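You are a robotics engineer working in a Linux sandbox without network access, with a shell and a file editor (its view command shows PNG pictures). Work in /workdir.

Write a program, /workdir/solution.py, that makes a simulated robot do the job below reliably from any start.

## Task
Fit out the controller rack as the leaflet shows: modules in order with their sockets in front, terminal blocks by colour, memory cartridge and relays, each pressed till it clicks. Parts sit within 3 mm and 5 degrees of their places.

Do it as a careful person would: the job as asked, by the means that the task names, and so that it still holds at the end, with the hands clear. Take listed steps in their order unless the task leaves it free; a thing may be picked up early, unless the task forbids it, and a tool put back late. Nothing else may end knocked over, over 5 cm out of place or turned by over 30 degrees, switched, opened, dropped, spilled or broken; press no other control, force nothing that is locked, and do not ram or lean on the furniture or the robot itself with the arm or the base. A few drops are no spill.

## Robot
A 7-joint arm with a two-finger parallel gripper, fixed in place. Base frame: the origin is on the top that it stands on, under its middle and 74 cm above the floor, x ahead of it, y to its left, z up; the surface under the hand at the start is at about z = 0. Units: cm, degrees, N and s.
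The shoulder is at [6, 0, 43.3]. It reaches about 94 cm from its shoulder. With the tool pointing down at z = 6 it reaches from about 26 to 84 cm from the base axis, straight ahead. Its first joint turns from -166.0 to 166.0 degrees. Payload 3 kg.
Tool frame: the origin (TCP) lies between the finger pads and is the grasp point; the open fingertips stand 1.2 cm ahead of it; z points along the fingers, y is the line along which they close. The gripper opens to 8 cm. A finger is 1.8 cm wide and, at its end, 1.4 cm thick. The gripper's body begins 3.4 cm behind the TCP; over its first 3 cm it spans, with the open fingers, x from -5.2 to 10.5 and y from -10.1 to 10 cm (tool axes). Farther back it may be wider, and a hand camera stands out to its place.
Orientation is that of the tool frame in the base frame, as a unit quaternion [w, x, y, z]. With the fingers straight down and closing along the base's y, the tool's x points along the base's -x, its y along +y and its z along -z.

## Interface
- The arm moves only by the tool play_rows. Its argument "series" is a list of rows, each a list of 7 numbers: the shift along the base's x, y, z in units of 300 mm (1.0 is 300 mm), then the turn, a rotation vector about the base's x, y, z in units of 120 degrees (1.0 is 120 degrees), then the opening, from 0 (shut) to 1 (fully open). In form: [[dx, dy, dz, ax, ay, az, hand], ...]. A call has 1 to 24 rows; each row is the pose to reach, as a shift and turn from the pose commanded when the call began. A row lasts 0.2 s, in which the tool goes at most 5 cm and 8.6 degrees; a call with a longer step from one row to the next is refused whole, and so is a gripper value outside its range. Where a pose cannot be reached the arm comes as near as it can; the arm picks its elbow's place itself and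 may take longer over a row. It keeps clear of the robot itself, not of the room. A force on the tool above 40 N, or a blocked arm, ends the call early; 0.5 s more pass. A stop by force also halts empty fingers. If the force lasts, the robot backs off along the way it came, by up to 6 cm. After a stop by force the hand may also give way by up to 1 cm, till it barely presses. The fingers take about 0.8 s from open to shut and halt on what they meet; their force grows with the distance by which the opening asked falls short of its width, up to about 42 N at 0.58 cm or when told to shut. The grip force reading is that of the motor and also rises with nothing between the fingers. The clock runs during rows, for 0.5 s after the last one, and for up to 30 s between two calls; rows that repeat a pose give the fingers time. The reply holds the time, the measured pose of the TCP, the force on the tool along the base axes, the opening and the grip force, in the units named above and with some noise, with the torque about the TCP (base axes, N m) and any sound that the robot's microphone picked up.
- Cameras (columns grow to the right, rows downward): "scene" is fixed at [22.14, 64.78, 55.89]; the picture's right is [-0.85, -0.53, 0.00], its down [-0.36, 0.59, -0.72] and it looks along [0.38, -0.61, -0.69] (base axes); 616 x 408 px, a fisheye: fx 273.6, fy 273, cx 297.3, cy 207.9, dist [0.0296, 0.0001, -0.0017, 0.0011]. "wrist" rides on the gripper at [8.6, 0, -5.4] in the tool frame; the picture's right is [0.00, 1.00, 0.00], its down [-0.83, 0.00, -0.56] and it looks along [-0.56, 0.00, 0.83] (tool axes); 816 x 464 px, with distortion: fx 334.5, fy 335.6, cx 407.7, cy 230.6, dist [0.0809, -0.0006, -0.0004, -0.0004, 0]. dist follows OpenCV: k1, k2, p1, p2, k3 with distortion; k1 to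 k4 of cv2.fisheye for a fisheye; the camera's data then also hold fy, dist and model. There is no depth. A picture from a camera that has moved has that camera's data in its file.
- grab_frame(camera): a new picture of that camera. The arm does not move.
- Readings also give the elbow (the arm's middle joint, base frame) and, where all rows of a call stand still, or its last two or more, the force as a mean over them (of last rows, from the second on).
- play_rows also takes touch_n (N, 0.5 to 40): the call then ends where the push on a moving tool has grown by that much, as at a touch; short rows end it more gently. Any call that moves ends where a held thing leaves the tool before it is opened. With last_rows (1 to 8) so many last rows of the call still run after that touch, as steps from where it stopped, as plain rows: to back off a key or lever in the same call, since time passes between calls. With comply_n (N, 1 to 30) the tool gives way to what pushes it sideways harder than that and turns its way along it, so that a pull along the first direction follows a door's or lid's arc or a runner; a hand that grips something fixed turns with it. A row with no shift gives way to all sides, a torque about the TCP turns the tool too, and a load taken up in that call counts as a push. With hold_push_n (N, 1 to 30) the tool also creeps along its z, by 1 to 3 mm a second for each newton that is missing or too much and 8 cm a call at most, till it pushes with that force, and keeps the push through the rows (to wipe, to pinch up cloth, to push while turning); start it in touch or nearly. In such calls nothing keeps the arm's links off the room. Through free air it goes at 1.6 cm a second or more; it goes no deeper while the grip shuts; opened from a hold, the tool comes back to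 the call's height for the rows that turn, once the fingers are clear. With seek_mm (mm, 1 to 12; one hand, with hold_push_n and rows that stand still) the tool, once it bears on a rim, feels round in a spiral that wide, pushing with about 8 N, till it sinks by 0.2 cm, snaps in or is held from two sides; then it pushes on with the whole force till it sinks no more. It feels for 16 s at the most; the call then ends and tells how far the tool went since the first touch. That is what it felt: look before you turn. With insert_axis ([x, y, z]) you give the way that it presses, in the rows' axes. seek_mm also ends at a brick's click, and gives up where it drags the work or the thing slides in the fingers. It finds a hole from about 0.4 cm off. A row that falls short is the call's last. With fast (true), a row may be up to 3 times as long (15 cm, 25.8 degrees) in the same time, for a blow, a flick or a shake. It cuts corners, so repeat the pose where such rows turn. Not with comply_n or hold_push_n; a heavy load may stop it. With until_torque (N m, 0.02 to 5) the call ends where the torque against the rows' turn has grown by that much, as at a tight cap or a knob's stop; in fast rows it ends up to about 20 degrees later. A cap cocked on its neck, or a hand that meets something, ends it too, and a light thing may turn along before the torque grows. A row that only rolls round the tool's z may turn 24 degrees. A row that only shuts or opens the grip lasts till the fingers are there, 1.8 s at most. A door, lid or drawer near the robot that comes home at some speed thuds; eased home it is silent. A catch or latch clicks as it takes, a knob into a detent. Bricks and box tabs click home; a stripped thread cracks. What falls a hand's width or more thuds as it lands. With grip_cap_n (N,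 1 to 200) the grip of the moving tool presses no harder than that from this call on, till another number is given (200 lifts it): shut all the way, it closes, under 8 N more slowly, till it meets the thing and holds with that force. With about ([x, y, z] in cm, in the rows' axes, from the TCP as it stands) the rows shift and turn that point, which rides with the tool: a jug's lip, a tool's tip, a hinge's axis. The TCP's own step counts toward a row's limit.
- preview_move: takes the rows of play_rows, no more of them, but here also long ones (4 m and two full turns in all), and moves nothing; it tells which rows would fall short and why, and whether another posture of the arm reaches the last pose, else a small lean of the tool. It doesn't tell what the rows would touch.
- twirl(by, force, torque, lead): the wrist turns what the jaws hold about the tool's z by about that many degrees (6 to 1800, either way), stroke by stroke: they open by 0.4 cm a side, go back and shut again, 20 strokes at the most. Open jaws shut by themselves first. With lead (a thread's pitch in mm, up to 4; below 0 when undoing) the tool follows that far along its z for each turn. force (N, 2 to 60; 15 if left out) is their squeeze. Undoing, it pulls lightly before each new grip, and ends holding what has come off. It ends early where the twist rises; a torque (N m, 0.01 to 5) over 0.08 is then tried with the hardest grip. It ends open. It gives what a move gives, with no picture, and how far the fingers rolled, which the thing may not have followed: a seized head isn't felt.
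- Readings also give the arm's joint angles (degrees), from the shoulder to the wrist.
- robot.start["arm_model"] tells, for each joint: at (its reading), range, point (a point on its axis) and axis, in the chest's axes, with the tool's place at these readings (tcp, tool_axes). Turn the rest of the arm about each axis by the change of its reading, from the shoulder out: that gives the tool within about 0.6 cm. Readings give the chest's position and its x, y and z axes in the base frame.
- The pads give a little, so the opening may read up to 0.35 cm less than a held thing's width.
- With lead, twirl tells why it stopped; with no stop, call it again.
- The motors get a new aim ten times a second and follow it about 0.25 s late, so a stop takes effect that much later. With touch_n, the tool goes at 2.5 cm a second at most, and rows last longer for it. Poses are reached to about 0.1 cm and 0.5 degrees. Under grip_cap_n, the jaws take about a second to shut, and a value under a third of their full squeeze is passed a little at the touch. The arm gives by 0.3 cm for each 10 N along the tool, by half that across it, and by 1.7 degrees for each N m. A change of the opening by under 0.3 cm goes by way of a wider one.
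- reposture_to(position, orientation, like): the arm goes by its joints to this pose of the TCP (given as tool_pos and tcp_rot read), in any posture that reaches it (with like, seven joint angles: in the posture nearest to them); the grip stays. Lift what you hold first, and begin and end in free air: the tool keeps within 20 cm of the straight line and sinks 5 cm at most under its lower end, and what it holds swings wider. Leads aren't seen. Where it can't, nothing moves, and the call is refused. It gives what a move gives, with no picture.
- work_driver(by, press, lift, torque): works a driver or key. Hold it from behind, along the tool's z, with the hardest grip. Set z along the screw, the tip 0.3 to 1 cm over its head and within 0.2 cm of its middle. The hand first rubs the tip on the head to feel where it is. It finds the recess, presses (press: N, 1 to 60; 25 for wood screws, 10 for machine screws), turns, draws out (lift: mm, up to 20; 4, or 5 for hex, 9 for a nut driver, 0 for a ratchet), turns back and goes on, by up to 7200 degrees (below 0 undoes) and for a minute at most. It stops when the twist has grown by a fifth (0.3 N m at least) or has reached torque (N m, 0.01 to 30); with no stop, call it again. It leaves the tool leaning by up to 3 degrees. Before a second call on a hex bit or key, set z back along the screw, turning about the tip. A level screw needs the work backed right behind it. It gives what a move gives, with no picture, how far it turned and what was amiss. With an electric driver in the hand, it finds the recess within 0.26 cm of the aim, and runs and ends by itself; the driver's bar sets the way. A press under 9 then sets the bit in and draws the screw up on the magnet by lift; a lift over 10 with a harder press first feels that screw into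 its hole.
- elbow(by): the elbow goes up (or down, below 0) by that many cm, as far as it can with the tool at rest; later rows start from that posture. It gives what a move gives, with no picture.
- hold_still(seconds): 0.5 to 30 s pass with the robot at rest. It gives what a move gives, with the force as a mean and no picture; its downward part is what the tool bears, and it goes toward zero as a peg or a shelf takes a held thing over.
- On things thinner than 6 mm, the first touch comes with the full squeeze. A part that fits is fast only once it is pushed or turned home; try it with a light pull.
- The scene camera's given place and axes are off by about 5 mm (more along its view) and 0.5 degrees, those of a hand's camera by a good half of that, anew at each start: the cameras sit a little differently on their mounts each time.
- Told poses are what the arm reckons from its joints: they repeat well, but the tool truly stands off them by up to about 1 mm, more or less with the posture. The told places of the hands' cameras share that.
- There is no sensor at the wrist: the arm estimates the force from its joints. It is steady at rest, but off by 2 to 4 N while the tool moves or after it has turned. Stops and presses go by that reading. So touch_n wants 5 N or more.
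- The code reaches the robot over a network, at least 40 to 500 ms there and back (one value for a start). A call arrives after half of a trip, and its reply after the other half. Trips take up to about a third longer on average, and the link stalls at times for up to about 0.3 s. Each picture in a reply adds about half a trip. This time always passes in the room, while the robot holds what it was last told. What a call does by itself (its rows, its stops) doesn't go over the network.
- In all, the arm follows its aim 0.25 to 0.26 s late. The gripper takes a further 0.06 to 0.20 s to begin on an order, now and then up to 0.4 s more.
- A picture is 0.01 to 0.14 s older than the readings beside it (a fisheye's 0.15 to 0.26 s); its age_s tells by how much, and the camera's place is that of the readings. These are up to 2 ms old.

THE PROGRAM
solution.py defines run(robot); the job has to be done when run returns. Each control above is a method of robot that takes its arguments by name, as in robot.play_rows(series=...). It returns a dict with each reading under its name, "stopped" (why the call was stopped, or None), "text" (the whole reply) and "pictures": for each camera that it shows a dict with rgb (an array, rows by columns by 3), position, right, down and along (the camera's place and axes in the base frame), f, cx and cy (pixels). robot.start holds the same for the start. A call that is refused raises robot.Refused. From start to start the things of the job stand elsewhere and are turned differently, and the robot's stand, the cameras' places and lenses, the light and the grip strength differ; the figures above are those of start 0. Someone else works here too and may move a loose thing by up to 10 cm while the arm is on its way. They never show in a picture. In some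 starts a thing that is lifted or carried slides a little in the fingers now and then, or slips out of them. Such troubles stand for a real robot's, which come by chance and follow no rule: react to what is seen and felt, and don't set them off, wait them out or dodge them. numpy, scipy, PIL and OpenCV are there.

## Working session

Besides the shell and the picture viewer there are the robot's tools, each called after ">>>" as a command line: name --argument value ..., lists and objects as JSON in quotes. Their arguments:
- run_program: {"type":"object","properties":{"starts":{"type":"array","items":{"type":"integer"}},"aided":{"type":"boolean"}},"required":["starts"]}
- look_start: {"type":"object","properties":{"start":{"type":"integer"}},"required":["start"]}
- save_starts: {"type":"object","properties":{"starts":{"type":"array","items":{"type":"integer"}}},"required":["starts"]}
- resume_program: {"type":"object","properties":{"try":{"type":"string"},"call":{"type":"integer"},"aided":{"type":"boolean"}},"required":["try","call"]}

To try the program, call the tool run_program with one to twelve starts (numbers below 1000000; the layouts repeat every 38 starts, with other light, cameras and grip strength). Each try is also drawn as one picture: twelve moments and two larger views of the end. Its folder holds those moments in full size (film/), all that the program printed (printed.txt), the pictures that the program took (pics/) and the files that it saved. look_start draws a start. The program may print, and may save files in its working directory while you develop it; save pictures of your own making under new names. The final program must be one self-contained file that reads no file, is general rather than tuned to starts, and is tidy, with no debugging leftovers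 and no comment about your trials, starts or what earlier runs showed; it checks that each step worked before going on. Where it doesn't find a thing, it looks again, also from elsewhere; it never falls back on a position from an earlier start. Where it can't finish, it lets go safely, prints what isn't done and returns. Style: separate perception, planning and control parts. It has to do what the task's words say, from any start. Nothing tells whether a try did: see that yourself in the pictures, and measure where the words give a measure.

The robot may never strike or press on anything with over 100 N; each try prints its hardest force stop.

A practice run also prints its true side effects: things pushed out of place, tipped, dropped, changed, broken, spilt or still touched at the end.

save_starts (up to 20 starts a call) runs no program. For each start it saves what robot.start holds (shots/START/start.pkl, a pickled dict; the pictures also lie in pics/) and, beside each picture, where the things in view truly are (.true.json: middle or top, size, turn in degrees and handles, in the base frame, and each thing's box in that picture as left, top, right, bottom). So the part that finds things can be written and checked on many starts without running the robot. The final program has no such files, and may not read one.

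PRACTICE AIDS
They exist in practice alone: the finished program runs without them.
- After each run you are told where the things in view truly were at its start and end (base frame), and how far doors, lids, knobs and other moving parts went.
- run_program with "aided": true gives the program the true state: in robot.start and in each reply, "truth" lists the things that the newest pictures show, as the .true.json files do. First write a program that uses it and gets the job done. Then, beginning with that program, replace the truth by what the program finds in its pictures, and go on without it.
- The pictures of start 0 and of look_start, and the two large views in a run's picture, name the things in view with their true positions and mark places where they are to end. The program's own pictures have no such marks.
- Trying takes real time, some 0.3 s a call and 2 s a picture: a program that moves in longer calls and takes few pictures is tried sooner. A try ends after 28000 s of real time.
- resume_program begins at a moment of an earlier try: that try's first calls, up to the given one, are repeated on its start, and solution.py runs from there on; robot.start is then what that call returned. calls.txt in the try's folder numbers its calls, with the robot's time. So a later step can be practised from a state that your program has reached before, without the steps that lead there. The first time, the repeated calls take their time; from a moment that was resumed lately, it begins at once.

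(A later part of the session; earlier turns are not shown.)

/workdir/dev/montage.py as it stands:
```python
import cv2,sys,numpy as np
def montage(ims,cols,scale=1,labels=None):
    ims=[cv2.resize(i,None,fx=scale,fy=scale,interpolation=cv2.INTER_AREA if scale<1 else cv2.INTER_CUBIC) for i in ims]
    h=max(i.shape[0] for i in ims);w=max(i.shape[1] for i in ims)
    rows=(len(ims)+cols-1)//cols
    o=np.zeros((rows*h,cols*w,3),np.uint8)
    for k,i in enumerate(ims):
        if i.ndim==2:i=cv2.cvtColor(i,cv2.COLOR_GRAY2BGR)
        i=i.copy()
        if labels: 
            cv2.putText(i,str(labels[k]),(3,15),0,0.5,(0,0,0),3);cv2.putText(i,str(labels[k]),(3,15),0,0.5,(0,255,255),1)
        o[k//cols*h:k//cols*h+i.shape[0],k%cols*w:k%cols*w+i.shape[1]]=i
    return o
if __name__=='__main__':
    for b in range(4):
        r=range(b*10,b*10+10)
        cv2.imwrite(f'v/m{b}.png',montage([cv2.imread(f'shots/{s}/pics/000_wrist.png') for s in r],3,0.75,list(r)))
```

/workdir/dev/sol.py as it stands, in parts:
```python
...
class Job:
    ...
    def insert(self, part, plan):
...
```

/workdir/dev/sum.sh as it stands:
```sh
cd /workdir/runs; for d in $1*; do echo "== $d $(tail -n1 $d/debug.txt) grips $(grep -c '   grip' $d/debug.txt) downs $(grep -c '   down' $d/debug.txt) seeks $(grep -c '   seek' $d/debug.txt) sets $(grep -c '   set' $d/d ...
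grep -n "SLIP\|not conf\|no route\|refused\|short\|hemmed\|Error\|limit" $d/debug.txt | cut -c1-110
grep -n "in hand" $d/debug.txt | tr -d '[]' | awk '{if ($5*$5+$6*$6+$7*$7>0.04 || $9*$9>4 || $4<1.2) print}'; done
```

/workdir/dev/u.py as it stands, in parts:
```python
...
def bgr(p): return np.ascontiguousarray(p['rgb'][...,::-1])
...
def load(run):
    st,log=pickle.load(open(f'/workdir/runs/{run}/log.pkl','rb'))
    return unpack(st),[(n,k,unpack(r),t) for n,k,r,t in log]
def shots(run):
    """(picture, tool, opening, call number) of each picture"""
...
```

>>> run_program --starts '[0,1,4,8,9,14,16,19,25,27,35,36]'

```text
start 0: the program ran to its end; ended at 506 s after 247 calls; force stops 0; side effects: none; picture: runs/011_start0/film.png
truly, at the start (base frame, cm): power supply module middle [33.7, 21.7, 3.1], turned -116.0 degrees; processor module middle [41.8, 75.9, 3.1], turned -126.0 degrees; input module middle [30.3, 32.1, 3.1], turned -104.0 degrees; output module middle [28.8, 71.0, 3.1], turned -108.0 degrees; safety module middle [33.6, 63.7, 3.1], turned -68.0 degrees; red terminal block middle [14.9, 63.6, 1.3], turned -77.0 degrees; blue terminal block middle [10.3, 70.3, 1.3], turned -64.0 degrees; green terminal block middle [9.7, 40.3, 1.3], turned -76.0 degrees; yellow terminal block middle [15.5, 34.2, 1.3], turned -70.0 degrees; memory cartridge middle [33.1, 54.8, 1.4], turned 14.0 degrees; relay middle [31.6, 45.9, 2.1], turned -95.0 degrees; relay middle [36.4, 43.8, 2.1], turned -101.0 degrees
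truly, at the end (base frame, cm): power supply module middle [24.0, 60.4, 4.5], turned -90.0 degrees; processor module middle [24.0, 57.0, 4.5], turned -90.0 degrees; input module middle [24.0, 53.6, 4.5], turned -90.0 degrees; output module middle [24.0, 50.2, 4.5], turned -90.0 degrees; safety module middle [24.0, 46.8, 4.5], turned -90.0 degrees; red terminal block middle [22.4, 60.4, 8.2], turned -90.0 degrees; blue terminal block middle [22.4, 53.6, 8.2], turned -90.0 degrees; green terminal block middle [22.4, 50.2, 8.2], turned -90.0 degrees; yellow terminal block middle [22.4, 46.9, 8.2], turned -90.0 degrees; memory cartridge middle [22.4, 57.1, 8.2], turned 90.0 degrees; relay middle [24.0, 43.0, 3.5], turned 90.0 degrees; relay middle [24.0, 38.8, 3.5], turned -90.0 degrees; leaflet middle [53.8, 46.0, 13.3], turned -81.0 degrees
All parts are fitted.

start 1: the program ran to its end; ended at 556 s after 313 calls; force stops 0; side effects: none; picture: runs/011_start1/film.png
truly, at the start (base frame, cm): power supply module middle [22.7, 15.4, 3.1], turned -123.0 degrees; processor module middle [18.3, 77.0, 3.1], turned -70.0 degrees; input module middle [24.2, 27.3, 3.1], turned -112.0 degrees; output module middle [27.5, 67.7, 3.1], turned -82.0 degrees; safety module middle [27.4, 58.3, 3.1], turned -19.0 degrees; red terminal block middle [8.2, 63.4, 1.3], turned -85.0 degrees; blue terminal block middle [13.3, 64.6, 1.3], turned 49.0 degrees; green terminal block middle [15.2, 24.6, 1.3], turned -92.0 degrees; memory cartridge middle [30.2, 49.7, 1.4], turned 79.0 degrees; relay middle [25.4, 43.9, 2.1], turned -101.0 degrees; relay middle [26.3, 33.1, 2.1], turned -57.0 degrees; leaflet middle [43.1, 56.5, 13.3], turned -90.0 degrees
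truly, at the end (base frame, cm): power supply module middle [19.0, 55.4, 4.5], turned -90.0 degrees; processor module middle [19.0, 52.0, 4.5], turned -90.0 degrees; input module middle [19.0, 48.6, 4.5], turned -90.0 degrees; output module middle [19.0, 45.2, 4.5], turned -90.0 degrees; safety module middle [19.0, 41.8, 4.5], turned -90.0 degrees; red terminal block middle [17.4, 55.4, 8.2], turned -90.0 degrees; blue terminal block middle [17.4, 48.6, 8.2], turned 90.0 degrees; green terminal block middle [17.4, 45.2, 8.2], turned -90.0 degrees; yellow terminal block middle [17.4, 41.8, 8.2], turned -90.0 degrees; memory cartridge middle [17.4, 52.0, 8.2], turned -90.0 degrees; relay middle [19.0, 38.0, 3.5], turned 89.0 degrees; relay middle [19.0, 33.8, 3.5], turned 90.0 degrees; leaflet middle [43.1, 56.5, 13.3], turned -90.0 degrees
All parts are fitted.

start 4: the program ran to its end; ended at 431 s after 261 calls; force stops 0; side effects: none; picture: runs/011_start4/film.png
truly, at the start (base frame, cm): power supply module middle [12.4, -20.7, 3.1], turned -96.0 degrees; processor module middle [74.0, -25.5, 3.1], turned 124.0 degrees; input module middle [27.8, -17.7, 3.1], turned 162.0 degrees; output module middle [68.4, -17.0, 3.1], turned 177.0 degrees; safety module middle [55.4, -28.2, 3.1], turned 175.0 degrees; red terminal block middle [62.1, -3.1, 1.3], turned -171.0 degrees; blue terminal block middle [66.9, -1.3, 1.3], turned 150.0 degrees; green terminal block middle [28.7, -7.0, 1.3], turned -159.0 degrees; yellow terminal block middle [22.0, -6.2, 1.3], turned -168.0 degrees; memory cartridge middle [42.3, -28.0, 1.4], turned -176.0 degrees; relay middle [37.0, -22.8, 2.1], turned -152.0 degrees; relay middle [37.3, -29.2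, 2.1], turned -13.0 degrees; leaflet middle [49.4, -45.3, 13.3], turned 172.0 degrees
truly, at the end (base frame, cm): power supply module middle [55.4, -14.0, 4.5], turned 180.0 degrees; processor module middle [52.0, -14.0, 4.5], turned 180.0 degrees; input module middle [48.6, -14.0, 4.5], turned 180.0 degrees; output module middle [45.2, -14.0, 4.5], turned -180.0 degrees; safety module middle [41.8, -14.0, 4.5], turned 180.0 degrees; red terminal block middle [55.4, -12.4, 8.2], turned 180.0 degrees; blue terminal block middle [48.6, -12.4, 8.2], turned 180.0 degrees; green terminal block middle [45.2, -12.4, 8.2], turned 180.0 degrees; yellow terminal block middle [41.8, -12.4, 8.2], turned -180.0 degrees; memory cartridge middle [52.1, -12.4, 8.2], turned 180.0 degrees; relay middle [33.8, -14.0, 3.5], turned -180.0 degrees; relay middle [38.0, -14.0, 3.5], turned -180.0 degrees; leaflet middle [49.4, -45.3, 13.3], turned 172.0 degrees
All parts are fitted.

start 8: the program ran to its end; ended at 695 s after 381 calls; force stops 0; side effects: none; picture: runs/011_start8/film.png
truly, at the start (base frame, cm): power supply module middle [29.8, 25.1, 3.1], turned -81.0 degrees; processor module middle [16.8, 78.9, 3.1], turned -116.0 degrees; input module middle [16.6, 31.4, 3.1], turned -75.0 degrees; output module middle [19.5, 70.0, 3.1], turned 13.0 degrees; safety module middle [27.8, 67.2, 3.1], turned 76.0 degrees; red terminal block middle [8.9, 67.7, 1.3], turned -73.0 degrees; blue terminal block middle [7.2, 75.4, 1.3], turned -78.0 degrees; green terminal block middle [23.0, 40.3, 1.3], turned -90.0 degrees; yellow terminal block middle [19.7, 23.3, 1.3], turned -21.0 degrees; memory cartridge middle [24.5, 53.7, 1.4], turned -113.0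 degrees; relay middle [20.5, 44.8, 2.1], turned -82.0 degrees; relay middle [22.9, 31.8, 2.1], turned 102.0 degrees
truly, at the end (base frame, cm): power supply module middle [14.0, 60.4, 4.5], turned -90.0 degrees; processor module middle [14.0, 57.0, 4.5], turned -89.0 degrees; input module middle [14.0, 53.5, 4.6], turned -90.0 degrees; output module middle [14.0, 50.2, 4.5], turned -90.0 degrees; safety module middle [14.0, 46.8, 4.5], turned -90.0 degrees; red terminal block middle [12.4, 60.4, 8.2], turned -90.0 degrees; blue terminal block middle [12.4, 53.4, 8.2], turned -90.0 degrees; green terminal block middle [12.4, 50.1, 8.2], turned -90.0 degrees; yellow terminal block middle [12.4, 46.8, 8.2], turned 90.0 degrees; memory cartridge middle [12.4, 56.8, 8.3], turned -89.0 degrees; relay middle [14.0, 42.9, 3.5], turned -90.0 degrees; relay middle [14.0, 38.8, 3.5], turned 92.0 degrees; leaflet middle [45.0, 53.6, 13.3], turned -83.0 degrees
Not fitted: blue terminal block.

start 9: the program ran to its end; ended at 511 s after 273 calls; force stops 0; side effects: none; picture: runs/011_start9/film.png
truly, at the start (base frame, cm): power supply module middle [46.4, -7.4, 3.1], turned -134.0 degrees; processor module middle [80.2, 26.5, 3.1], turned -108.0 degrees; input module middle [39.0, -1.6, 3.1], turned -115.0 degrees; output module middle [72.1, 20.7, 3.1], turned -126.0 degrees; safety module middle [67.1, 13.5, 3.1], turned -173.0 degrees; red terminal block middle [66.2, 35.7, 1.3], turned -108.0 degrees; blue terminal block middle [53.0, 40.4, 1.3], turned -148.0 degrees; green terminal block middle [28.3, 14.8, 1.3], turned -158.0 degrees; yellow terminal block middle [31.7, 9.0, 1.3], turned -106.0 degrees; memory cartridge middle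 [50.9, 8.4, 1.4], turned -150.0 degrees; relay middle [61.6, 6.2, 2.1], turned -138.0 degrees; relay middle [54.3, 0.4, 2.1], turned -110.0 degrees
truly, at the end (base frame, cm): power supply module middle [59.7, 25.7, 4.5], turned -135.0 degrees; processor module middle [57.3, 23.4, 4.5], turned -135.0 degrees; input module middle [54.9, 20.9, 4.5], turned -135.0 degrees; output module middle [52.5, 18.5, 4.5], turned -135.0 degrees; safety module middle [50.1, 16.1, 4.5], turned -135.0 degrees; red terminal block middle [58.5, 26.9, 8.2], turned -134.0 degrees; blue terminal block middle [53.8, 22.1, 8.2], turned -135.0 degrees; green terminal block middle [51.3, 19.7, 8.2], turned -135.0 degrees; yellow terminal block middle [49.0, 17.3, 8.2], turned -135.0 degrees; memory cartridge middle [56.2, 24.5, 8.3], turned -135.0 degrees; relay middle [44.4, 10.5, 3.5], turned -135.0 degrees; relay middle [47.4, 13.4, 3.5], turned 45.0 degrees; leaflet middle [66.8, -10.1, 13.3], turned -140.0 degrees
All parts are fitted.

start 14: the program ran to its end; ended at 487 s after 275 calls; force stops 0; side effects: none; picture: runs/011_start14/film.png
truly, at the start (base frame, cm): power supply module middle [30.5, 23.8, 3.1], turned -114.0 degrees; processor module middle [32.0, 80.6, 3.1], turned -60.0 degrees; input module middle [27.0, 33.3, 3.1], turned -85.0 degrees; output module middle [33.0, 68.9, 3.1], turned -93.0 degrees; safety module middle [32.3, 62.3, 3.1], turned -88.0 degrees; red terminal block middle [14.9, 58.1, 1.3], turned 146.0 degrees; blue terminal block middle [7.2, 76.0, 1.3], turned -103.0 degrees; green terminal block middle [11.9, 41.5, 1.3], turned -93.0 degrees; yellow terminal block middle [19.0, 19.9, 1.3], turned -77.0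 degrees; memory cartridge middle [34.6, 45.6, 1.4], turned 57.0 degrees; relay middle [37.2, 50.1, 2.1], turned -90.0 degrees; relay middle [34.8, 32.2, 2.1], turned -180.0 degrees
truly, at the end (base frame, cm): power supply module middle [24.0, 60.4, 4.5], turned -90.0 degrees; processor module middle [24.0, 57.0, 4.5], turned -90.0 degrees; input module middle [24.0, 53.6, 4.5], turned -90.0 degrees; output module middle [24.0, 50.2, 4.5], turned -90.0 degrees; safety module middle [24.0, 46.8, 4.5], turned -90.0 degrees; red terminal block middle [22.4, 60.5, 8.2], turned 90.0 degrees; blue terminal block middle [22.4, 53.6, 8.2], turned 90.0 degrees; green terminal block middle [22.4, 50.2, 8.2], turned 90.0 degrees; yellow terminal block middle [22.4, 46.8, 8.2], turned -90.0 degrees; memory cartridge middle [22.4, 57.0, 8.3], turned -90.0 degrees; relay middle [24.0, 38.8, 3.5], turned 90.0 degrees; relay middle [24.0, 43.0, 3.5], turned 90.0 degrees; leaflet middle [53.5, 52.5, 13.3], turned -80.0 degrees
All parts are fitted.

start 16: the program ran to its end; ended at 397 s after 265 calls; force stops 0; side effects: none; picture: runs/011_start16/film.png
truly, at the start (base frame, cm): power supply module middle [30.7, 15.5, 3.1], turned -114.0 degrees; processor module middle [39.1, 65.5, 3.1], turned -92.0 degrees; input module middle [29.9, 23.9, 3.1], turned -97.0 degrees; output module middle [31.1, 66.2, 3.1], turned -78.0 degrees; safety module middle [41.1, 52.4, 3.1], turned -87.0 degrees; red terminal block middle [14.3, 60.4, 1.3], turned -95.0 degrees; blue terminal block middle [24.8, 74.6, 1.3], turned -100.0 degrees; green terminal block middle [32.8, 38.2, 1.3], turned -100.0 degrees; yellow terminal block middle [14.6, 30.0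, 1.3], turned 54.0 degrees; memory cartridge middle [33.6, 45.7, 1.4], turned -54.0 degrees; relay middle [38.1, 44.3, 2.1], turned -107.0 degrees; relay middle [33.2, 30.8, 2.1], turned 138.0 degrees
truly, at the end (base frame, cm): power supply module middle [24.0, 55.4, 4.5], turned -90.0 degrees; processor module middle [24.0, 52.0, 4.5], turned -90.0 degrees; input module middle [24.0, 48.6, 4.5], turned -90.0 degrees; output module middle [24.0, 45.2, 4.5], turned -90.0 degrees; safety module middle [24.0, 41.8, 4.5], turned -90.0 degrees; red terminal block middle [22.4, 55.4, 8.2], turned -90.0 degrees; blue terminal block middle [22.4, 48.6, 8.2], turned -90.0 degrees; green terminal block middle [22.4, 45.2, 8.2], turned -90.0 degrees; yellow terminal block middle [22.4, 41.8, 8.2], turned -90.0 degrees; memory cartridge middle [22.4, 52.0, 8.3], turned -90.0 degrees; relay middle [24.0, 38.0, 3.5], turned 90.0 degrees; relay middle [24.0, 33.8, 3.5], turned 90.0 degrees; leaflet middle [58.1, 50.1, 13.3], turned -92.0 degrees
All parts are fitted.

start 19: the program ran to its end; ended at 397 s after 240 calls; force stops 0; side effects: none; picture: runs/011_start19/film.png
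truly, at the start (base frame, cm): power supply module middle [32.3, 21.2, 3.1], turned -62.0 degrees; processor module middle [26.5, 80.2, 3.1], turned -99.0 degrees; input module middle [38.2, 29.1, 3.1], turned -106.0 degrees; output module middle [33.3, 73.3, 3.1], turned -62.0 degrees; safety module middle [37.6, 57.9, 3.1], turned -63.0 degrees; red terminal block middle [29.5, 65.4, 1.3], turned -123.0 degrees; blue terminal block middle [17.9, 78.7, 1.3], turned -100.0 degrees; green terminal block middle [33.6, 39.0, 1.3], turned 122.0 degrees; yellow terminal block middle [9.6, 22.2, 1.3], turned -78.0 degrees; memory cartridge middle [30.6, 50.1, 1.4], turned -94.0 degrees; relay middle [39.2, 43.7, 2.1], turned -119.0 degrees; relay middle [30.6, 32.9, 2.1], turned -75.0 degrees; leaflet middle [55.9, 41.2, 13.3], turned -99.0 degrees
truly, at the end (base frame, cm): power supply module middle [24.0, 60.4, 4.5], turned -90.0 degrees; processor module middle [24.0, 57.0, 4.5], turned -90.0 degrees; input module middle [24.0, 53.6, 4.5], turned -90.0 degrees; output module middle [24.0, 50.2, 4.5], turned -90.0 degrees; safety module middle [24.0, 46.8, 4.5], turned -90.0 degrees; red terminal block middle [22.4, 60.4, 8.2], turned -90.0 degrees; blue terminal block middle [22.4, 53.6, 8.2], turned 90.0 degrees; green terminal block middle [22.4, 50.3, 8.2], turned 90.0 degrees; yellow terminal block middle [22.4, 46.9, 8.2], turned -90.0 degrees; memory cartridge middle [22.4, 57.0, 8.3], turned 90.0 degrees; relay middle [24.0, 43.0, 3.5], turned -90.0 degrees; relay middle [24.0, 38.8, 3.5], turned -90.0 degrees; leaflet middle [55.9, 41.2, 13.3], turned -99.0 degrees
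All parts are fitted.

start 25: the program ran to its end; ended at 427 s after 253 calls; force stops 0; side effects: none; picture: runs/011_start25/film.png
truly, at the start (base frame, cm): power supply module middle [28.3, 22.7, 3.1], turned -83.0 degrees; processor module middle [29.3, 79.0, 3.1], turned -149.0 degrees; input module middle [31.2, 32.2, 3.1], turned -99.0 degrees; output module middle [33.8, 69.3, 3.1], turned -96.0 degrees; safety module middle [33.8, 63.3, 3.1], turned -72.0 degrees; red terminal block middle [9.0, 70.6, 1.3], turned -152.0 degrees; blue terminal block middle [23.7, 77.0, 1.3], turned -107.0 degrees; green terminal block middle [23.2, 32.4, 1.3], turned -118.0 degrees; yellow terminal block middle [17.7, 32.6, 1.3], turned -125.0 degrees; memory cartridge middle [36.0, 49.0, 1.4], turned -120.0 degrees; relay middle [33.3, 44.8, 2.1], turned -100.0 degrees; relay middle [35.5, 37.1, 2.1], turned -78.0 degrees; leaflet middle [53.1, 49.1, 13.3], turned -99.0 degrees
truly, at the end (base frame, cm): power supply module middle [24.0, 60.4, 4.5], turned -90.0 degrees; processor module middle [24.0, 57.0, 4.5], turned -90.0 degrees; input module middle [24.0, 53.6, 4.5], turned -90.0 degrees; output module middle [24.0, 50.2, 4.5], turned -90.0 degrees; safety module middle [24.0, 46.8, 4.5], turned -90.0 degrees; red terminal block middle [22.4, 60.4, 8.2], turned -90.0 degrees; blue terminal block middle [22.4, 53.7, 8.2], turned 90.0 degrees; green terminal block middle [22.4, 50.3, 8.2], turned -90.0 degrees; yellow terminal block middle [22.4, 46.9, 8.2], turned -90.0 degrees; memory cartridge middle [22.4, 57.1, 8.3], turned -90.0 degrees; relay middle [24.0, 38.8, 3.5], turned -90.0 degrees; relay middle [24.0, 43.0, 3.5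], turned 90.0 degrees; leaflet middle [53.1, 49.1, 13.3], turned -99.0 degrees
All parts are fitted.

start 27: the program ran to its end; ended at 351 s after 229 calls; force stops 0; side effects: plc cpu is still touched; plc input is still touched; picture: runs/011_start27/film.png
truly, at the start (base frame, cm): power supply module middle [32.1, 23.6, 3.1], turned 32.0 degrees; processor module middle [30.0, 77.6, 3.1], turned 89.0 degrees; input module middle [35.5, 32.9, 3.1], turned -92.0 degrees; output module middle [32.6, 71.6, 3.1], turned -85.0 degrees; safety module middle [35.0, 56.3, 3.1], turned -89.0 degrees; red terminal block middle [15.4, 69.6, 1.3], turned -91.0 degrees; blue terminal block middle [16.3, 76.5, 1.3], turned 48.0 degrees; green terminal block middle [16.8, 32.5, 1.3], turned -100.0 degrees; yellow terminal block middle [12.0, 27.9, 1.3], turned -116.0 degrees; memory cartridge middle [32.1, 48.6, 1.4], turned -69.0 degrees; relay middle [35.1, 43.5, 2.1], turned -116.0 degrees; relay middle [37.3, 38.7, 2.1], turned -95.0 degrees
truly, at the end (base frame, cm): power supply module middle [24.0, 60.4, 4.5], turned -90.0 degrees; processor module middle [0.0, 59.4, 8.7], turned -90.0 degrees; input module middle [0.0, 56.1, 10.0], turned -90.0 degrees; output module middle [32.6, 71.6, 3.1], turned -85.0 degrees; safety module middle [35.0, 56.3, 3.1], turned -89.0 degrees; red terminal block middle [15.4, 69.6, 1.3], turned -91.0 degrees; blue terminal block middle [16.3, 76.5, 1.3], turned 48.0 degrees; green terminal block middle [16.8, 32.5, 1.3], turned -100.0 degrees; yellow terminal block middle [12.0, 27.9, 1.3], turned -116.0 degrees; memory cartridge middle [32.1, 48.6, 1.4], turned -69.0 degrees; relay middle [35.1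, 43.5, 2.1], turned -116.0 degrees; relay middle [37.3, 38.7, 2.1], turned -95.0 degrees
Stopped: found no way to put down the input module.
Not fitted: input module, output module, safety module, red terminal block, blue terminal block, green terminal block, yellow terminal block, memory cartridge, relay K1, relay K2.

start 35: the program ran to its end; ended at 422 s after 236 calls; force stops 0; side effects: none; picture: runs/011_start35/film.png
truly, at the start (base frame, cm): power supply module middle [25.2, 22.5, 3.1], turned -74.0 degrees; processor module middle [25.8, 77.1, 3.1], turned -88.0 degrees; input module middle [19.7, 31.2, 3.1], turned -68.0 degrees; output module middle [17.2, 74.3, 3.1], turned -108.0 degrees; safety module middle [26.0, 63.7, 3.1], turned -87.0 degrees; red terminal block middle [9.4, 71.8, 1.3], turned -129.0 degrees; blue terminal block middle [7.0, 66.8, 1.3], turned -88.0 degrees; green terminal block middle [7.3, 43.8, 1.3], turned -81.0 degrees; yellow terminal block middle [2.9, 26.9, 1.3], turned -114.0 degrees; memory cartridge middle [22.7, 55.2, 1.4], turned -179.0 degrees; relay middle [25.5, 51.1, 2.1], turned -129.0 degrees; relay middle [23.2, 43.3, 2.1], turned -110.0 degrees; leaflet middle [43.9, 58.8, 13.3], turned -100.0 degrees
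truly, at the end (base frame, cm): power supply module middle [14.0, 60.4, 4.5], turned -90.0 degrees; processor module middle [14.0, 57.0, 4.5], turned -90.0 degrees; input module middle [14.0, 53.6, 4.5], turned -90.0 degrees; output module middle [14.0, 50.2, 4.5], turned -90.0 degrees; safety module middle [14.0, 46.8, 4.5], turned -90.0 degrees; red terminal block middle [12.4, 60.4, 8.2], turned -90.0 degrees; blue terminal block middle [12.4, 53.6, 8.2], turned -90.0 degrees; green terminal block middle [12.4, 50.2, 8.2], turned -90.0 degrees; yellow terminal block middle [12.4, 46.8, 8.2], turned -90.0 degrees; memory cartridge middle [12.4, 57.0, 8.2], turned -90.0 degrees; relay middle [14.0, 43.0, 3.5], turned 90.0 degrees; relay middle [14.0, 38.8, 3.5], turned -90.0 degrees; leaflet middle [43.9, 58.8, 13.3], turned -100.0 degrees
All parts are fitted.

start 36: the program ran to its end; ended at 351 s after 220 calls; force stops 0; side effects: none; picture: runs/011_start36/film.png
truly, at the start (base frame, cm): power supply module middle [22.7, 27.8, 3.1], turned -147.0 degrees; processor module middle [81.9, 36.2, 3.1], turned 159.0 degrees; input module middle [31.2, 26.4, 3.1], turned -175.0 degrees; output module middle [70.8, 26.2, 3.1], turned 130.0 degrees; safety module middle [61.5, 24.2, 3.1], turned 180.0 degrees; red terminal block middle [57.6, 52.4, 1.3], turned -153.0 degrees; blue terminal block middle [64.8, 42.5, 1.3], turned -159.0 degrees; green terminal block middle [32.3, 40.8, 1.3], turned -154.0 degrees; yellow terminal block middle [25.6, 38.4, 1.3], turned 33.0 degrees; memory cartridge middle [51.6, 22.6, 1.4], turned -118.0 degrees; relay middle [44.3, 28.6, 2.1], turned -153.0 degrees; relay middle [37.2, 25.0,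 2.1], turned -31.0 degrees; leaflet middle [52.4, 7.4, 13.3], turned 172.0 degrees
truly, at the end (base frame, cm): power supply module middle [60.4, 36.0, 4.5], turned 180.0 degrees; processor module middle [57.0, 36.0, 4.5], turned 180.0 degrees; input module middle [53.6, 36.0, 4.5], turned -180.0 degrees; output module middle [50.2, 36.0, 4.5], turned -180.0 degrees; safety module middle [46.8, 36.0, 4.5], turned -180.0 degrees; red terminal block middle [60.4, 37.6, 8.2], turned -180.0 degrees; blue terminal block middle [53.6, 37.6, 8.2], turned -180.0 degrees; green terminal block middle [50.2, 37.6, 8.2], turned -180.0 degrees; yellow terminal block middle [46.8, 37.6, 8.2], turned 0.0 degrees; memory cartridge middle [57.1, 37.6, 8.4], turned -179.0 degrees; relay middle [43.0, 36.0, 3.5], turned -180.0 degrees; relay middle [38.8, 36.0, 3.5], turned 0.0 degrees; leaflet middle [52.4, 7.4, 13.3], turned 172.0 degrees
All parts are fitted.
```

```bash
cd /workdir; sh dev/sum.sh 011 | cut -c1-120 | awk '/^==/{n=0} n++<9'
```

```text
== 011_start0 real 647 cpu 37 calls 247 grips 14 downs 12 seeks 0 sets 1
38:SLIPPED processor module [ 6.06 53.12  7.95] 0.0
127:  in hand 1.50  0.06 -0.    0.2  -0.01 -0.47  0.08
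== 011_start1 real 746 cpu 46 calls 313 grips 16 downs 14 seeks 0 sets 3
164:SLIPPED memory cartridge [ 1.02 50.7   4.85] 0.0
107:  in hand 1.51 -0.23  0.    0.17 -0.01 -6.34  0.01
127:  in hand 1.62  0.21  0.01 -0.19 -0.09  5.58  0.03
218:  in hand 1.71 -0.1   0.01  0.57  0.17 -1.5  -0.01
== 011_start14 real 654 cpu 41 calls 275 grips 16 downs 12 seeks 0 sets 3
105:swing short [23.87 58.32 15.57] [ 7.85 74.86  8.38] [ 71.63  33.62   1.31 118.7    5.03  19.96 -22.03] [87
106:SLIPPED blue terminal block [ 7.85 74.86  8.38] 0.0
140:  in hand 1.81 -0.61 -0.02  0.56 -0.06 16.91  0.02
== 011_start16 real 595 cpu 30 calls 265 grips 14 downs 14 seeks 0 sets 2
93:  in hand 1.37 -0.03  0.01  0.52  0.1   6.36 -0.04
113:  in hand 1.62 0.11 0.   0.01 -0.   -4.8   0.03
== 011_start19 real 574 cpu 37 calls 240 grips 14 downs 12 seeks 1 sets 2
== 011_start25 real 614 cpu 39 calls 253 grips 14 downs 12 seeks 0 sets 2
== 011_start27 real 661 cpu 48 calls 229 grips 5 downs 3 seeks 0 sets 5
1:   [1 refused reposture_to: it found no way there; nothing moved]
2:refused [-8.82 32.4  30.07] [27.79 50.58 37.37] [ 72.   2.  -0. 128. -34.  47. -85.]
3:   [4 play_rows: out of reach, approached as far as the arm can: row 3 (row 3: the arm would meet the robot'
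4:   [5 refused reposture_to: it found no way there; nothing moved]
5:refused [-4.85 39.07 38.69] [27.92 51.36 37.37] [ 74.   6.  -0. 122. -31.  56. -73.]
6:   [7 refused reposture_to: it found no way there; nothing moved]
7:refused [-5.94 36.24 47.46] [27.86 49.8  37.37] [ 70.  -2.  -0. 134. -35.  38. -99.]
8:   [8 play_rows: out of reach, approached as far as the arm can: row 3 (row 3: the arm would meet the robot'
== 011_start35 real 576 cpu 35 calls 236 grips 13 downs 12 seeks 0 sets 1
== 011_start36 real 527 cpu 34 calls 220 grips 12 downs 12 seeks 1 sets 0
154:   [201 refused reposture_to: it found no way there; nothing moved]
155:refused [34.4  26.46  8.43] [38.65 35.98 11.29] [ 80.  42. -10. 130.  86. -23. -15.]
== 011_start4 real 604 cpu 35 calls 261 grips 15 downs 12 seeks 0 sets 2
69:SLIPPED safety module [ 56.16 -28.24  10.77] 0.0
170:   [231 refused reposture_to: it found no way there; nothing moved]
171:refused [41.97 -7.08 25.56] [ 37.94 -14.    12.52] [ -32.   18.    1.  165.  -22.  -10. -190.]
90:  in hand 1.37 -0.02  0.02  0.32 -0.02  0.29  0.08
== 011_start8 real 935 cpu 38 calls 381 grips 14 downs 12 seeks 6 sets 2
1:   [1 refused reposture_to: it found no way there; nothing moved]
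2:refused [-8.72 32.47 24.1 ] [18.15 49.73 37.3 ] [ 83.  -3.  -0. 133. -33.  52. -76.]
3:   [5 play_rows: out of reach, approached as far as the arm can: row 4 (row 4: the arm would meet the robot'
4:   [6 refused reposture_to: it found no way there; nothing moved]
5:refused [-5.41 40.92 38.39] [18.24 50.55 37.3 ] [ 84.   2.  -0. 126. -29.  60. -65.]
6:   [8 refused reposture_to: it found no way there; nothing moved]
7:refused [-7.59 37.78 46.87] [18.28 48.92 37.3 ] [ 81.  -7.  -0. 139. -35.  43. -89.]
8:   [10 refused reposture_to: it found no way there; nothing moved]
== 011_start9 real 671 cpu 35 calls 273 grips 16 downs 12 seeks 0 sets 2
144:SLIPPED relay K1 [47.47 13.5  13.6 ] 0.0
164:SLIPPED relay K2 [63.24  4.48  9.41] 0.0
166:swing short [61.81  5.89 21.63] [63.3   4.52  9.45] [  3.86  23.72   0.47 119.26  11.34  44.64  40.69] [  
60:  in hand 1.87 -0.04  0.03  0.27  0.13  0.55 -0.07
117:  in hand 1.49 0.06 0.02 0.25  0.15 -1.99 -0.04
129:  in hand 1.66 0.13 0.03 0.2  0.03 2.12 0.01
```

```bash
cd /workdir && n=$(grep -n "plan processor" runs/011_start27/debug.txt | head -1 | cut -d: -f1); sed -n "$((n-8)),+62p" runs/011_start27/debug.txt | cut -c1-150
```

```text
   grip 5.77 5.81 [-0.03  0.02  0.04] [ 0.8 -0.8  1.2]
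deliver power supply module 0.9 True [24.07 60.37  8.84] [  73.   46.    0.  105.    0.   29. -197.]
look 128 [24.12 60.38  8.85]
  in hand 1.75 [-0.03 -0.02  0.  ] [-0.04  0.   -0.06]
  rack 0.71 [ 0.17  0.03 -0.01]
   down [0.03 0.02 0.37] [-0.5 -5.8  6.4] 0
   [131 play_rows: heard: snap]
   push [-0.    0.06 -0.01] [-0.5 -7.1 11.7] 1
plan processor module 1.9 True [-0.08 -0.01  5.79] [0. 1. 0.] [ 0.28  0.   -0.96] 6.8100000000000005 [ 72.  65.   1.  68.   8.  32. -23.]
look 138 [30.06 75.94 11.15]
plan processor module 2.0 True [-0.08 -0.01  5.79] [0. 1. 0.] [ 0.28  0.   -0.96] 6.8100000000000005 [ 71.  65.   1.  68.   8.  32. -24.]
   grip 5.8 5.81 [0.02 0.01 0.  ] [-0.4  1.2 -1.7]
deliver processor module 0.8 True [24.07 57.03 14.59] [  74.   40.   -0.  102.   -5.   53. -193.]
look 145 [24.03 57.06 14.58]
  slid? 1.49 1.54 0.01 0.2
  in hand 1.64 [-0.03 -0.02  0.04] [ 0.02  0.17 -0.1 ]
  rack 0.95 [ 0.15 -0.01 -0.04]
   down [0.04 0.04 0.43] [-1.5 -6.   6. ] 0
   [148 play_rows: heard: snap]
   push [0.04 0.08 0.06] [-1.1 -7.8 13.6] 1
plan input module 9.8 False [ 0.   -0.08  5.19] [-1. -0. -0.] [ 0.    0.28 -0.96] 4.2 [ 87.  33. -21. 147.  46.  -5.  25.]
look 156 [33.98 32.88 10.58]
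plan input module 11.2 False [ 0.   -0.12  5.77] [-1. -0. -0.] [ 0.    0.41 -0.91] 4.2 [ 76.  36.  -3. 139.  84. -21. -11.]
   grip 3.17 3.20 [-0.04 -0.04 -0.01] [0.4 2.1 1.4]
deliver input module 9.3 False [ 6.07 58.79  7.96] [ 90.  45.   0. 126.  -0. -15.   0.]
look 163 [ 6.1  58.78  7.92]
  slid? 1.51 1.53 0.01 0.17
  in hand 1.66 [ 0.04 -0.02 -0.01] [-0.   -0.94 -0.06]
   set [-0.02  0.    0.02] [-0.6  1.1 -0.5]
plan input module 0.3 True [ 0.   -0.01  5.2 ] [ 0. -1.  0.] [ 0.  0. -1.] 6.8100000000000005 [ 90.  39.  -0. 116.   0.  25. -90.]
look 170 [ 6.04 58.94 10.8 ]
plan input module 0.2 True [ 0.   -0.01  5.2 ] [ 0. -1.  0.] [ 0.  0. -1.] 6.8100000000000005 [ 90.  39.  -0. 116.   0.  25. -90.]
   grip 5.77 5.81 [-0.03 -0.01 -0.04] [-0.2 -0.5 -0.5]
deliver input module 0.2 True [24.07 53.59 13.96] [ 71.  32.  -0. 122.  -0.  26. -19.]
   [174 reposture_to: stopped: the held thing left the tool; reset]
look 177 [24.08 53.59 13.97]
SLIPPED input module [24.08 53.59 13.97] 0.0
look 181 [22.11 53.88 21.92]
look 184 [28.54 53.24 29.53]
record input module 1.53 45 [ 8.97 43.35  1.6 ] [-97.  46.  97.]
plan input module 9.2 True [-1.07 -0.01  5.05] [0. 1. 0.] [ 0.57  0.   -0.82] 6.8100000000000005 [102.  57.  -1.  93. -23.  82. -15.]
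look 188 [ 4.83 48.39  5.85]
plan input module 8.8 True [-1.07 -0.01  5.05] [0. 1. 0.] [ 0.57  0.   -0.82] 6.8100000000000005 [102.  57.  -1.  93. -23.  82. -15.]
   grip 5.77 5.81 [-0.01 -0.02 -0.02] [-2.8 -1.2  2.6]
deliver input module 5.9 True [24.07 54.61 13.84] [  75.   49.   -1.   88.   -9.   78. -191.]
look 195 [24.11 54.6  13.85]
  in hand 1.88 [-0.05 -0.02  0.1 ] [ 0.23 -0.21 -0.23]
record yellow terminal block 1.49 41 [11.73 27.13  1.26] [-0.  0. 64.]
  rack 0.86 [ 0.12 -0.03  0.03]
   [196 play_rows: row 14: touch]
   [197 play_rows: row 5: touch]
   down [0.04 0.05 1.3 ] [-0.3  1.6  0.7] 0
   [198 play_rows: heard: pop]
deliver input module 5.4 True [24.09 54.7  13.89] [  75.   49.   -1.   88.   -9.   78. -191.]
look 201 [24.09 54.71 13.9 ]
  slid? 0.20 0.26 2.92 27.89
  in hand 0.35 [-0.    0.01  0.  ] [ 0.04  0.01 -0.02]
  rack 0.15 [ 0.09 -0.    0.02]
   [202 play_rows: row 14: touch]
deliver input module 5.4 True [24.09 54.7  13.89] [  75.   49.   -1.   88.   -9.   78. -191.]
look 206 [24.06 54.69 13.9 ]
  slid? 0.23 0.29 2.91 27.73
  in hand 0.38 [-0.    0.01  0.  ] [ 0.03  0.01 -0.01]
```

```bash
cd /workdir && python3 - <<'P'
import sys; sys.path.insert(0,'dev')
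from u import *
for s in range(38):
    d=pickle.load(open(f'shots/{s}/start.pkl','rb'));q=np.array(d['joint angles'])
    if abs(q[2])>40 or abs(q[4])>40 or q[1]<-20: print(s,d['tool_pos'],q,d['elbow'])
st,log=load('011_start8')
for i,(n,k,r,t) in enumerate(log[:135]):
    if i>14 and (isinstance(r,str) or n!='reposture_to') : continue
    if isinstance(r,str): print(i+1,n,r); continue
    print(i+1,n,r.get('tool_pos'),r.get('joint angles'),r.get('elbow'),(r.get('stopped') or '')[:150])
P
grep -n "rack [0-9] \|^look" runs/011_start8/debug.txt | head; python3 -c "
import cv2,numpy as np
cv2.imwrite('v/a.png',np.hstack([cv2.resize(cv2.imread(f),(700,450)) for f in ['shots/8/pics/000_scene.png',sorted(__import__('glob').glob('runs/011_start8/film/*'))[0]]]))"; ls runs/011_start8/film | head -30
```

```text
8 [-8.72, 32.47, 24.1] [ 41.6 -47.6  84.4 158.3  66.8  53.1  69. ] [-16.5, -9.0, 65.21]
27 [-8.82, 32.4, 30.07] [ 50.4 -49.7  69.7 157.9  55.8  60.1  74.5] [-14.21, -12.2, 65.91]
33 [-2.89, 40.36, 28.11] [ 56.4 -11.3  48.  152.8  14.4  35.6  92. ] [0.5, 2.79, 75.37]
1 reposture_to it found no way there; nothing moved
2 play_rows [-10.09, 34.53, 28.86] [43.7, -49.4, 76.4, 154.2, 60.2, 59.0, 47.0] [-16.01, -9.9, 65.31] 
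3 play_rows [-9.86, 36.67, 33.12] [40.6, -54.8, 71.9, 149.7, 58.2, 67.1, 21.1] [-17.6, -9.9, 63.6] 
4 play_rows [-7.91, 39.01, 36.61] [31.5, -65.9, 70.1, 144.6, 61.1, 78.7, -8.4] [-21.7, -7.8, 58.8] 
5 play_rows [-5.41, 40.92, 38.39] [17.3, -87.3, 67.8, 140.0, 70.9, 98.2, -35.1] [-26.29, -2.09, 47.89] 
6 reposture_to it found no way there; nothing moved
7 play_rows [-7.59, 37.78, 46.87] [25.8, -79.2, 56.5, 137.9, 58.4, 97.5, -36.4] [-24.21, -6.99, 53.7] 
8 reposture_to it found no way there; nothing moved
9 play_rows [-3.19, 35.64, 52.98] [25.6, -77.6, 47.1, 137.3, 49.7, 98.1, -49.5] [-23.41, -7.27, 55.59] 
10 reposture_to it found no way there; nothing moved
11 play_rows [-1.78, 35.29, 53.99] [25.0, -76.4, 45.4, 137.0, 47.5, 98.0, -51.7] [-23.09, -7.11, 56.4] 
12 reposture_to it found no way there; nothing moved
13 play_rows [-1.79, 35.29, 53.97] [25.0, -76.4, 45.5, 137.0, 47.5, 98.0, -51.6] [-23.09, -7.11, 56.4] 
14 reposture_to it found no way there; nothing moved
15 play_rows [-5.59, 33.97, 53.55] [25.9, -78.8, 46.4, 134.7, 48.5, 104.7, -40.3] [-23.49, -7.71, 55.01] 
132 reposture_to [15.1, 68.03, 26.97] [77.8, 37.9, 3.4, 86.5, 6.7, 62.6, 47.2] [10.98, 25.39, 63.19] 
135 reposture_to [20.46, 30.41, 27.2] [61.0, -10.7, -2.9, 155.5, 18.5, 53.4, 29.7] [7.4, 1.72, 75.91] 
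132:rack 1 [14.34 49.73 -0.  ] leaflet [34.68 51.43  0.15]
148:look 134 [15.09 68.03 27.1 ]
153:look 137 [20.46 30.42 27.2 ]
156:look 141 [30.13 24.88 10.78]
165:look 148 [14.28 60.1   8.85]
174:look 157 [16.39 77.27 10.61]
179:look 160 [16.25 77.6  10.59]
187:look 167 [14.25 56.62 14.08]
196:look 175 [16.61 31.99 11.39]
201:look 181 [14.33 53.36 14.64]
00_0s.png
01_33s.png
02_55s.png
03_91s.png
04_115s.png
05_166s.png
06_209s.png
07_292s.png
08_369s.png
09_508s.png
10_597s.png
11_695s.png
```

View /workdir/v/a.png

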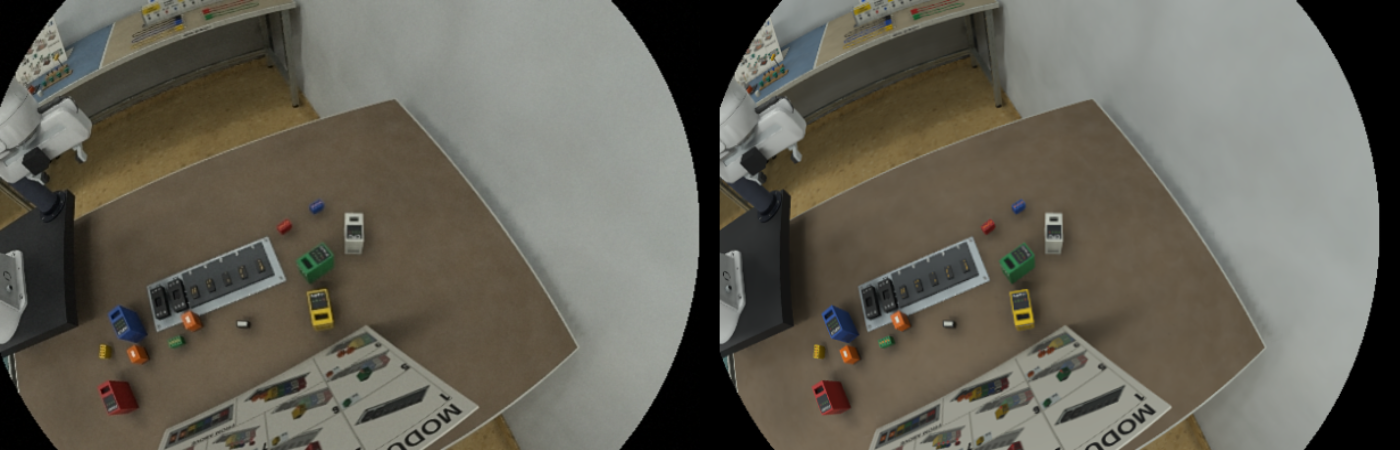

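```bash
cd /workdir && cat > dev/t9.py <<'E'
from u import *
def fish(p,X):
    d=np.array(X,float)-p['position'];z=d@p['along'];x=d@p['right'];y=d@p['down'];r=np.hypot(x,y);t=np.arctan2(r,z);k=p['dist']
    t=t*(1+k[0]*t**2+k[1]*t**4+k[2]*t**6+k[3]*t**8);return np.stack([p['cx']+p['f']*t*x/r,p['cy']+p['fy']*t*y/r],-1)
I=[];N=[]
for s in range(38):
    p=pickle.load(open(f'shots/{s}/start.pkl','rb'))['pictures']['scene']
    u=fish(p,[(-5,17,z) for z in range(10,90,5)]);n=((u>0)&(u<(616,408))).all(1).sum()
    if s<8: print(s,p['position'],n)
    N.append((n,s,bgr(p)))
N.sort(key=lambda a:-a[0]);print([(a,b) for a,b,c in N[:10]])
S=shots('011_start8');S2=shots('011_start27')
cv2.imwrite('v/a.png',montage([cv2.resize(i,(616,408)) for i in [N[0][2],N[1][2],bgr(S[0][0]),bgr(S[2][0])]],2,1))
E
python3 dev/t9.py; grep -n -i "mast" runs/008_start8/solution.py runs/009_start0/solution.py; grep -A2 -n "^ROBOT_STAND" runs/008_start8/solution.py; sed -n '3p;100,131p' runs/011_start8/debug.txt | cut -c1-260 | tail -5;  sed -n '3p' runs/011_start8/debug.txt
```

```text
0 [22.14 64.78 55.89] 9
1 [ 40.2  -64.82  55.91] 0
2 [22.   64.79 55.85] 8
3 [22.25 49.81 55.98] 0
4 [  5.08 -49.67  56.06] 16
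5 [ 39.77 -49.86  71.91] 14
6 [40.09 49.98 71.8 ] 0
7 [40.15 49.78 55.9 ] 3
[(np.int64(16), 4), (np.int64(15), 23), (np.int64(14), 5), (np.int64(14), 15), (np.int64(14), 19), (np.int64(13), 14), (np.int64(13), 33), (np.int64(13), 35), (np.int64(12), 17), (np.int64(10), 12)]
runs/008_start8/solution.py:222:# The robot's own stand: mounting plate, column, first link and camera mast.
223:ROBOT_STAND = Shape([box((-20, 15), (-12.7, 21.8), (6.5, 10.1)), box(9.5, 9.5, (0, 6.5)),
224-                     box((-10, 13.5), 8, (10, 50)), box((-21, -10), (11, 22), (10, 90))])
225-
refused [-36.79  39.6   61.41] [15.   49.77 12.17] [ 80.  29.  -0. 134.  -1.  17. -99.]
   [120 refused reposture_to: it found no way there; nothing moved]
refused [-38.59  40.11  64.02] [13.68 50.13  9.52] [ 81.  33.  -0. 132.  -1.  15. -67.]
   [122 refused reposture_to: it found no way there; nothing moved]
refused [-39.26  40.96  67.1 ] [14.63 49.16 12.17] [ 80.  28.  -0. 135.  -1.  17. -39.]
   [5 play_rows: out of reach, approached as far as the arm can: row 4 (row 4: the arm would meet the robot's body; short by 1.2 cm and 6.0 degrees)]
```

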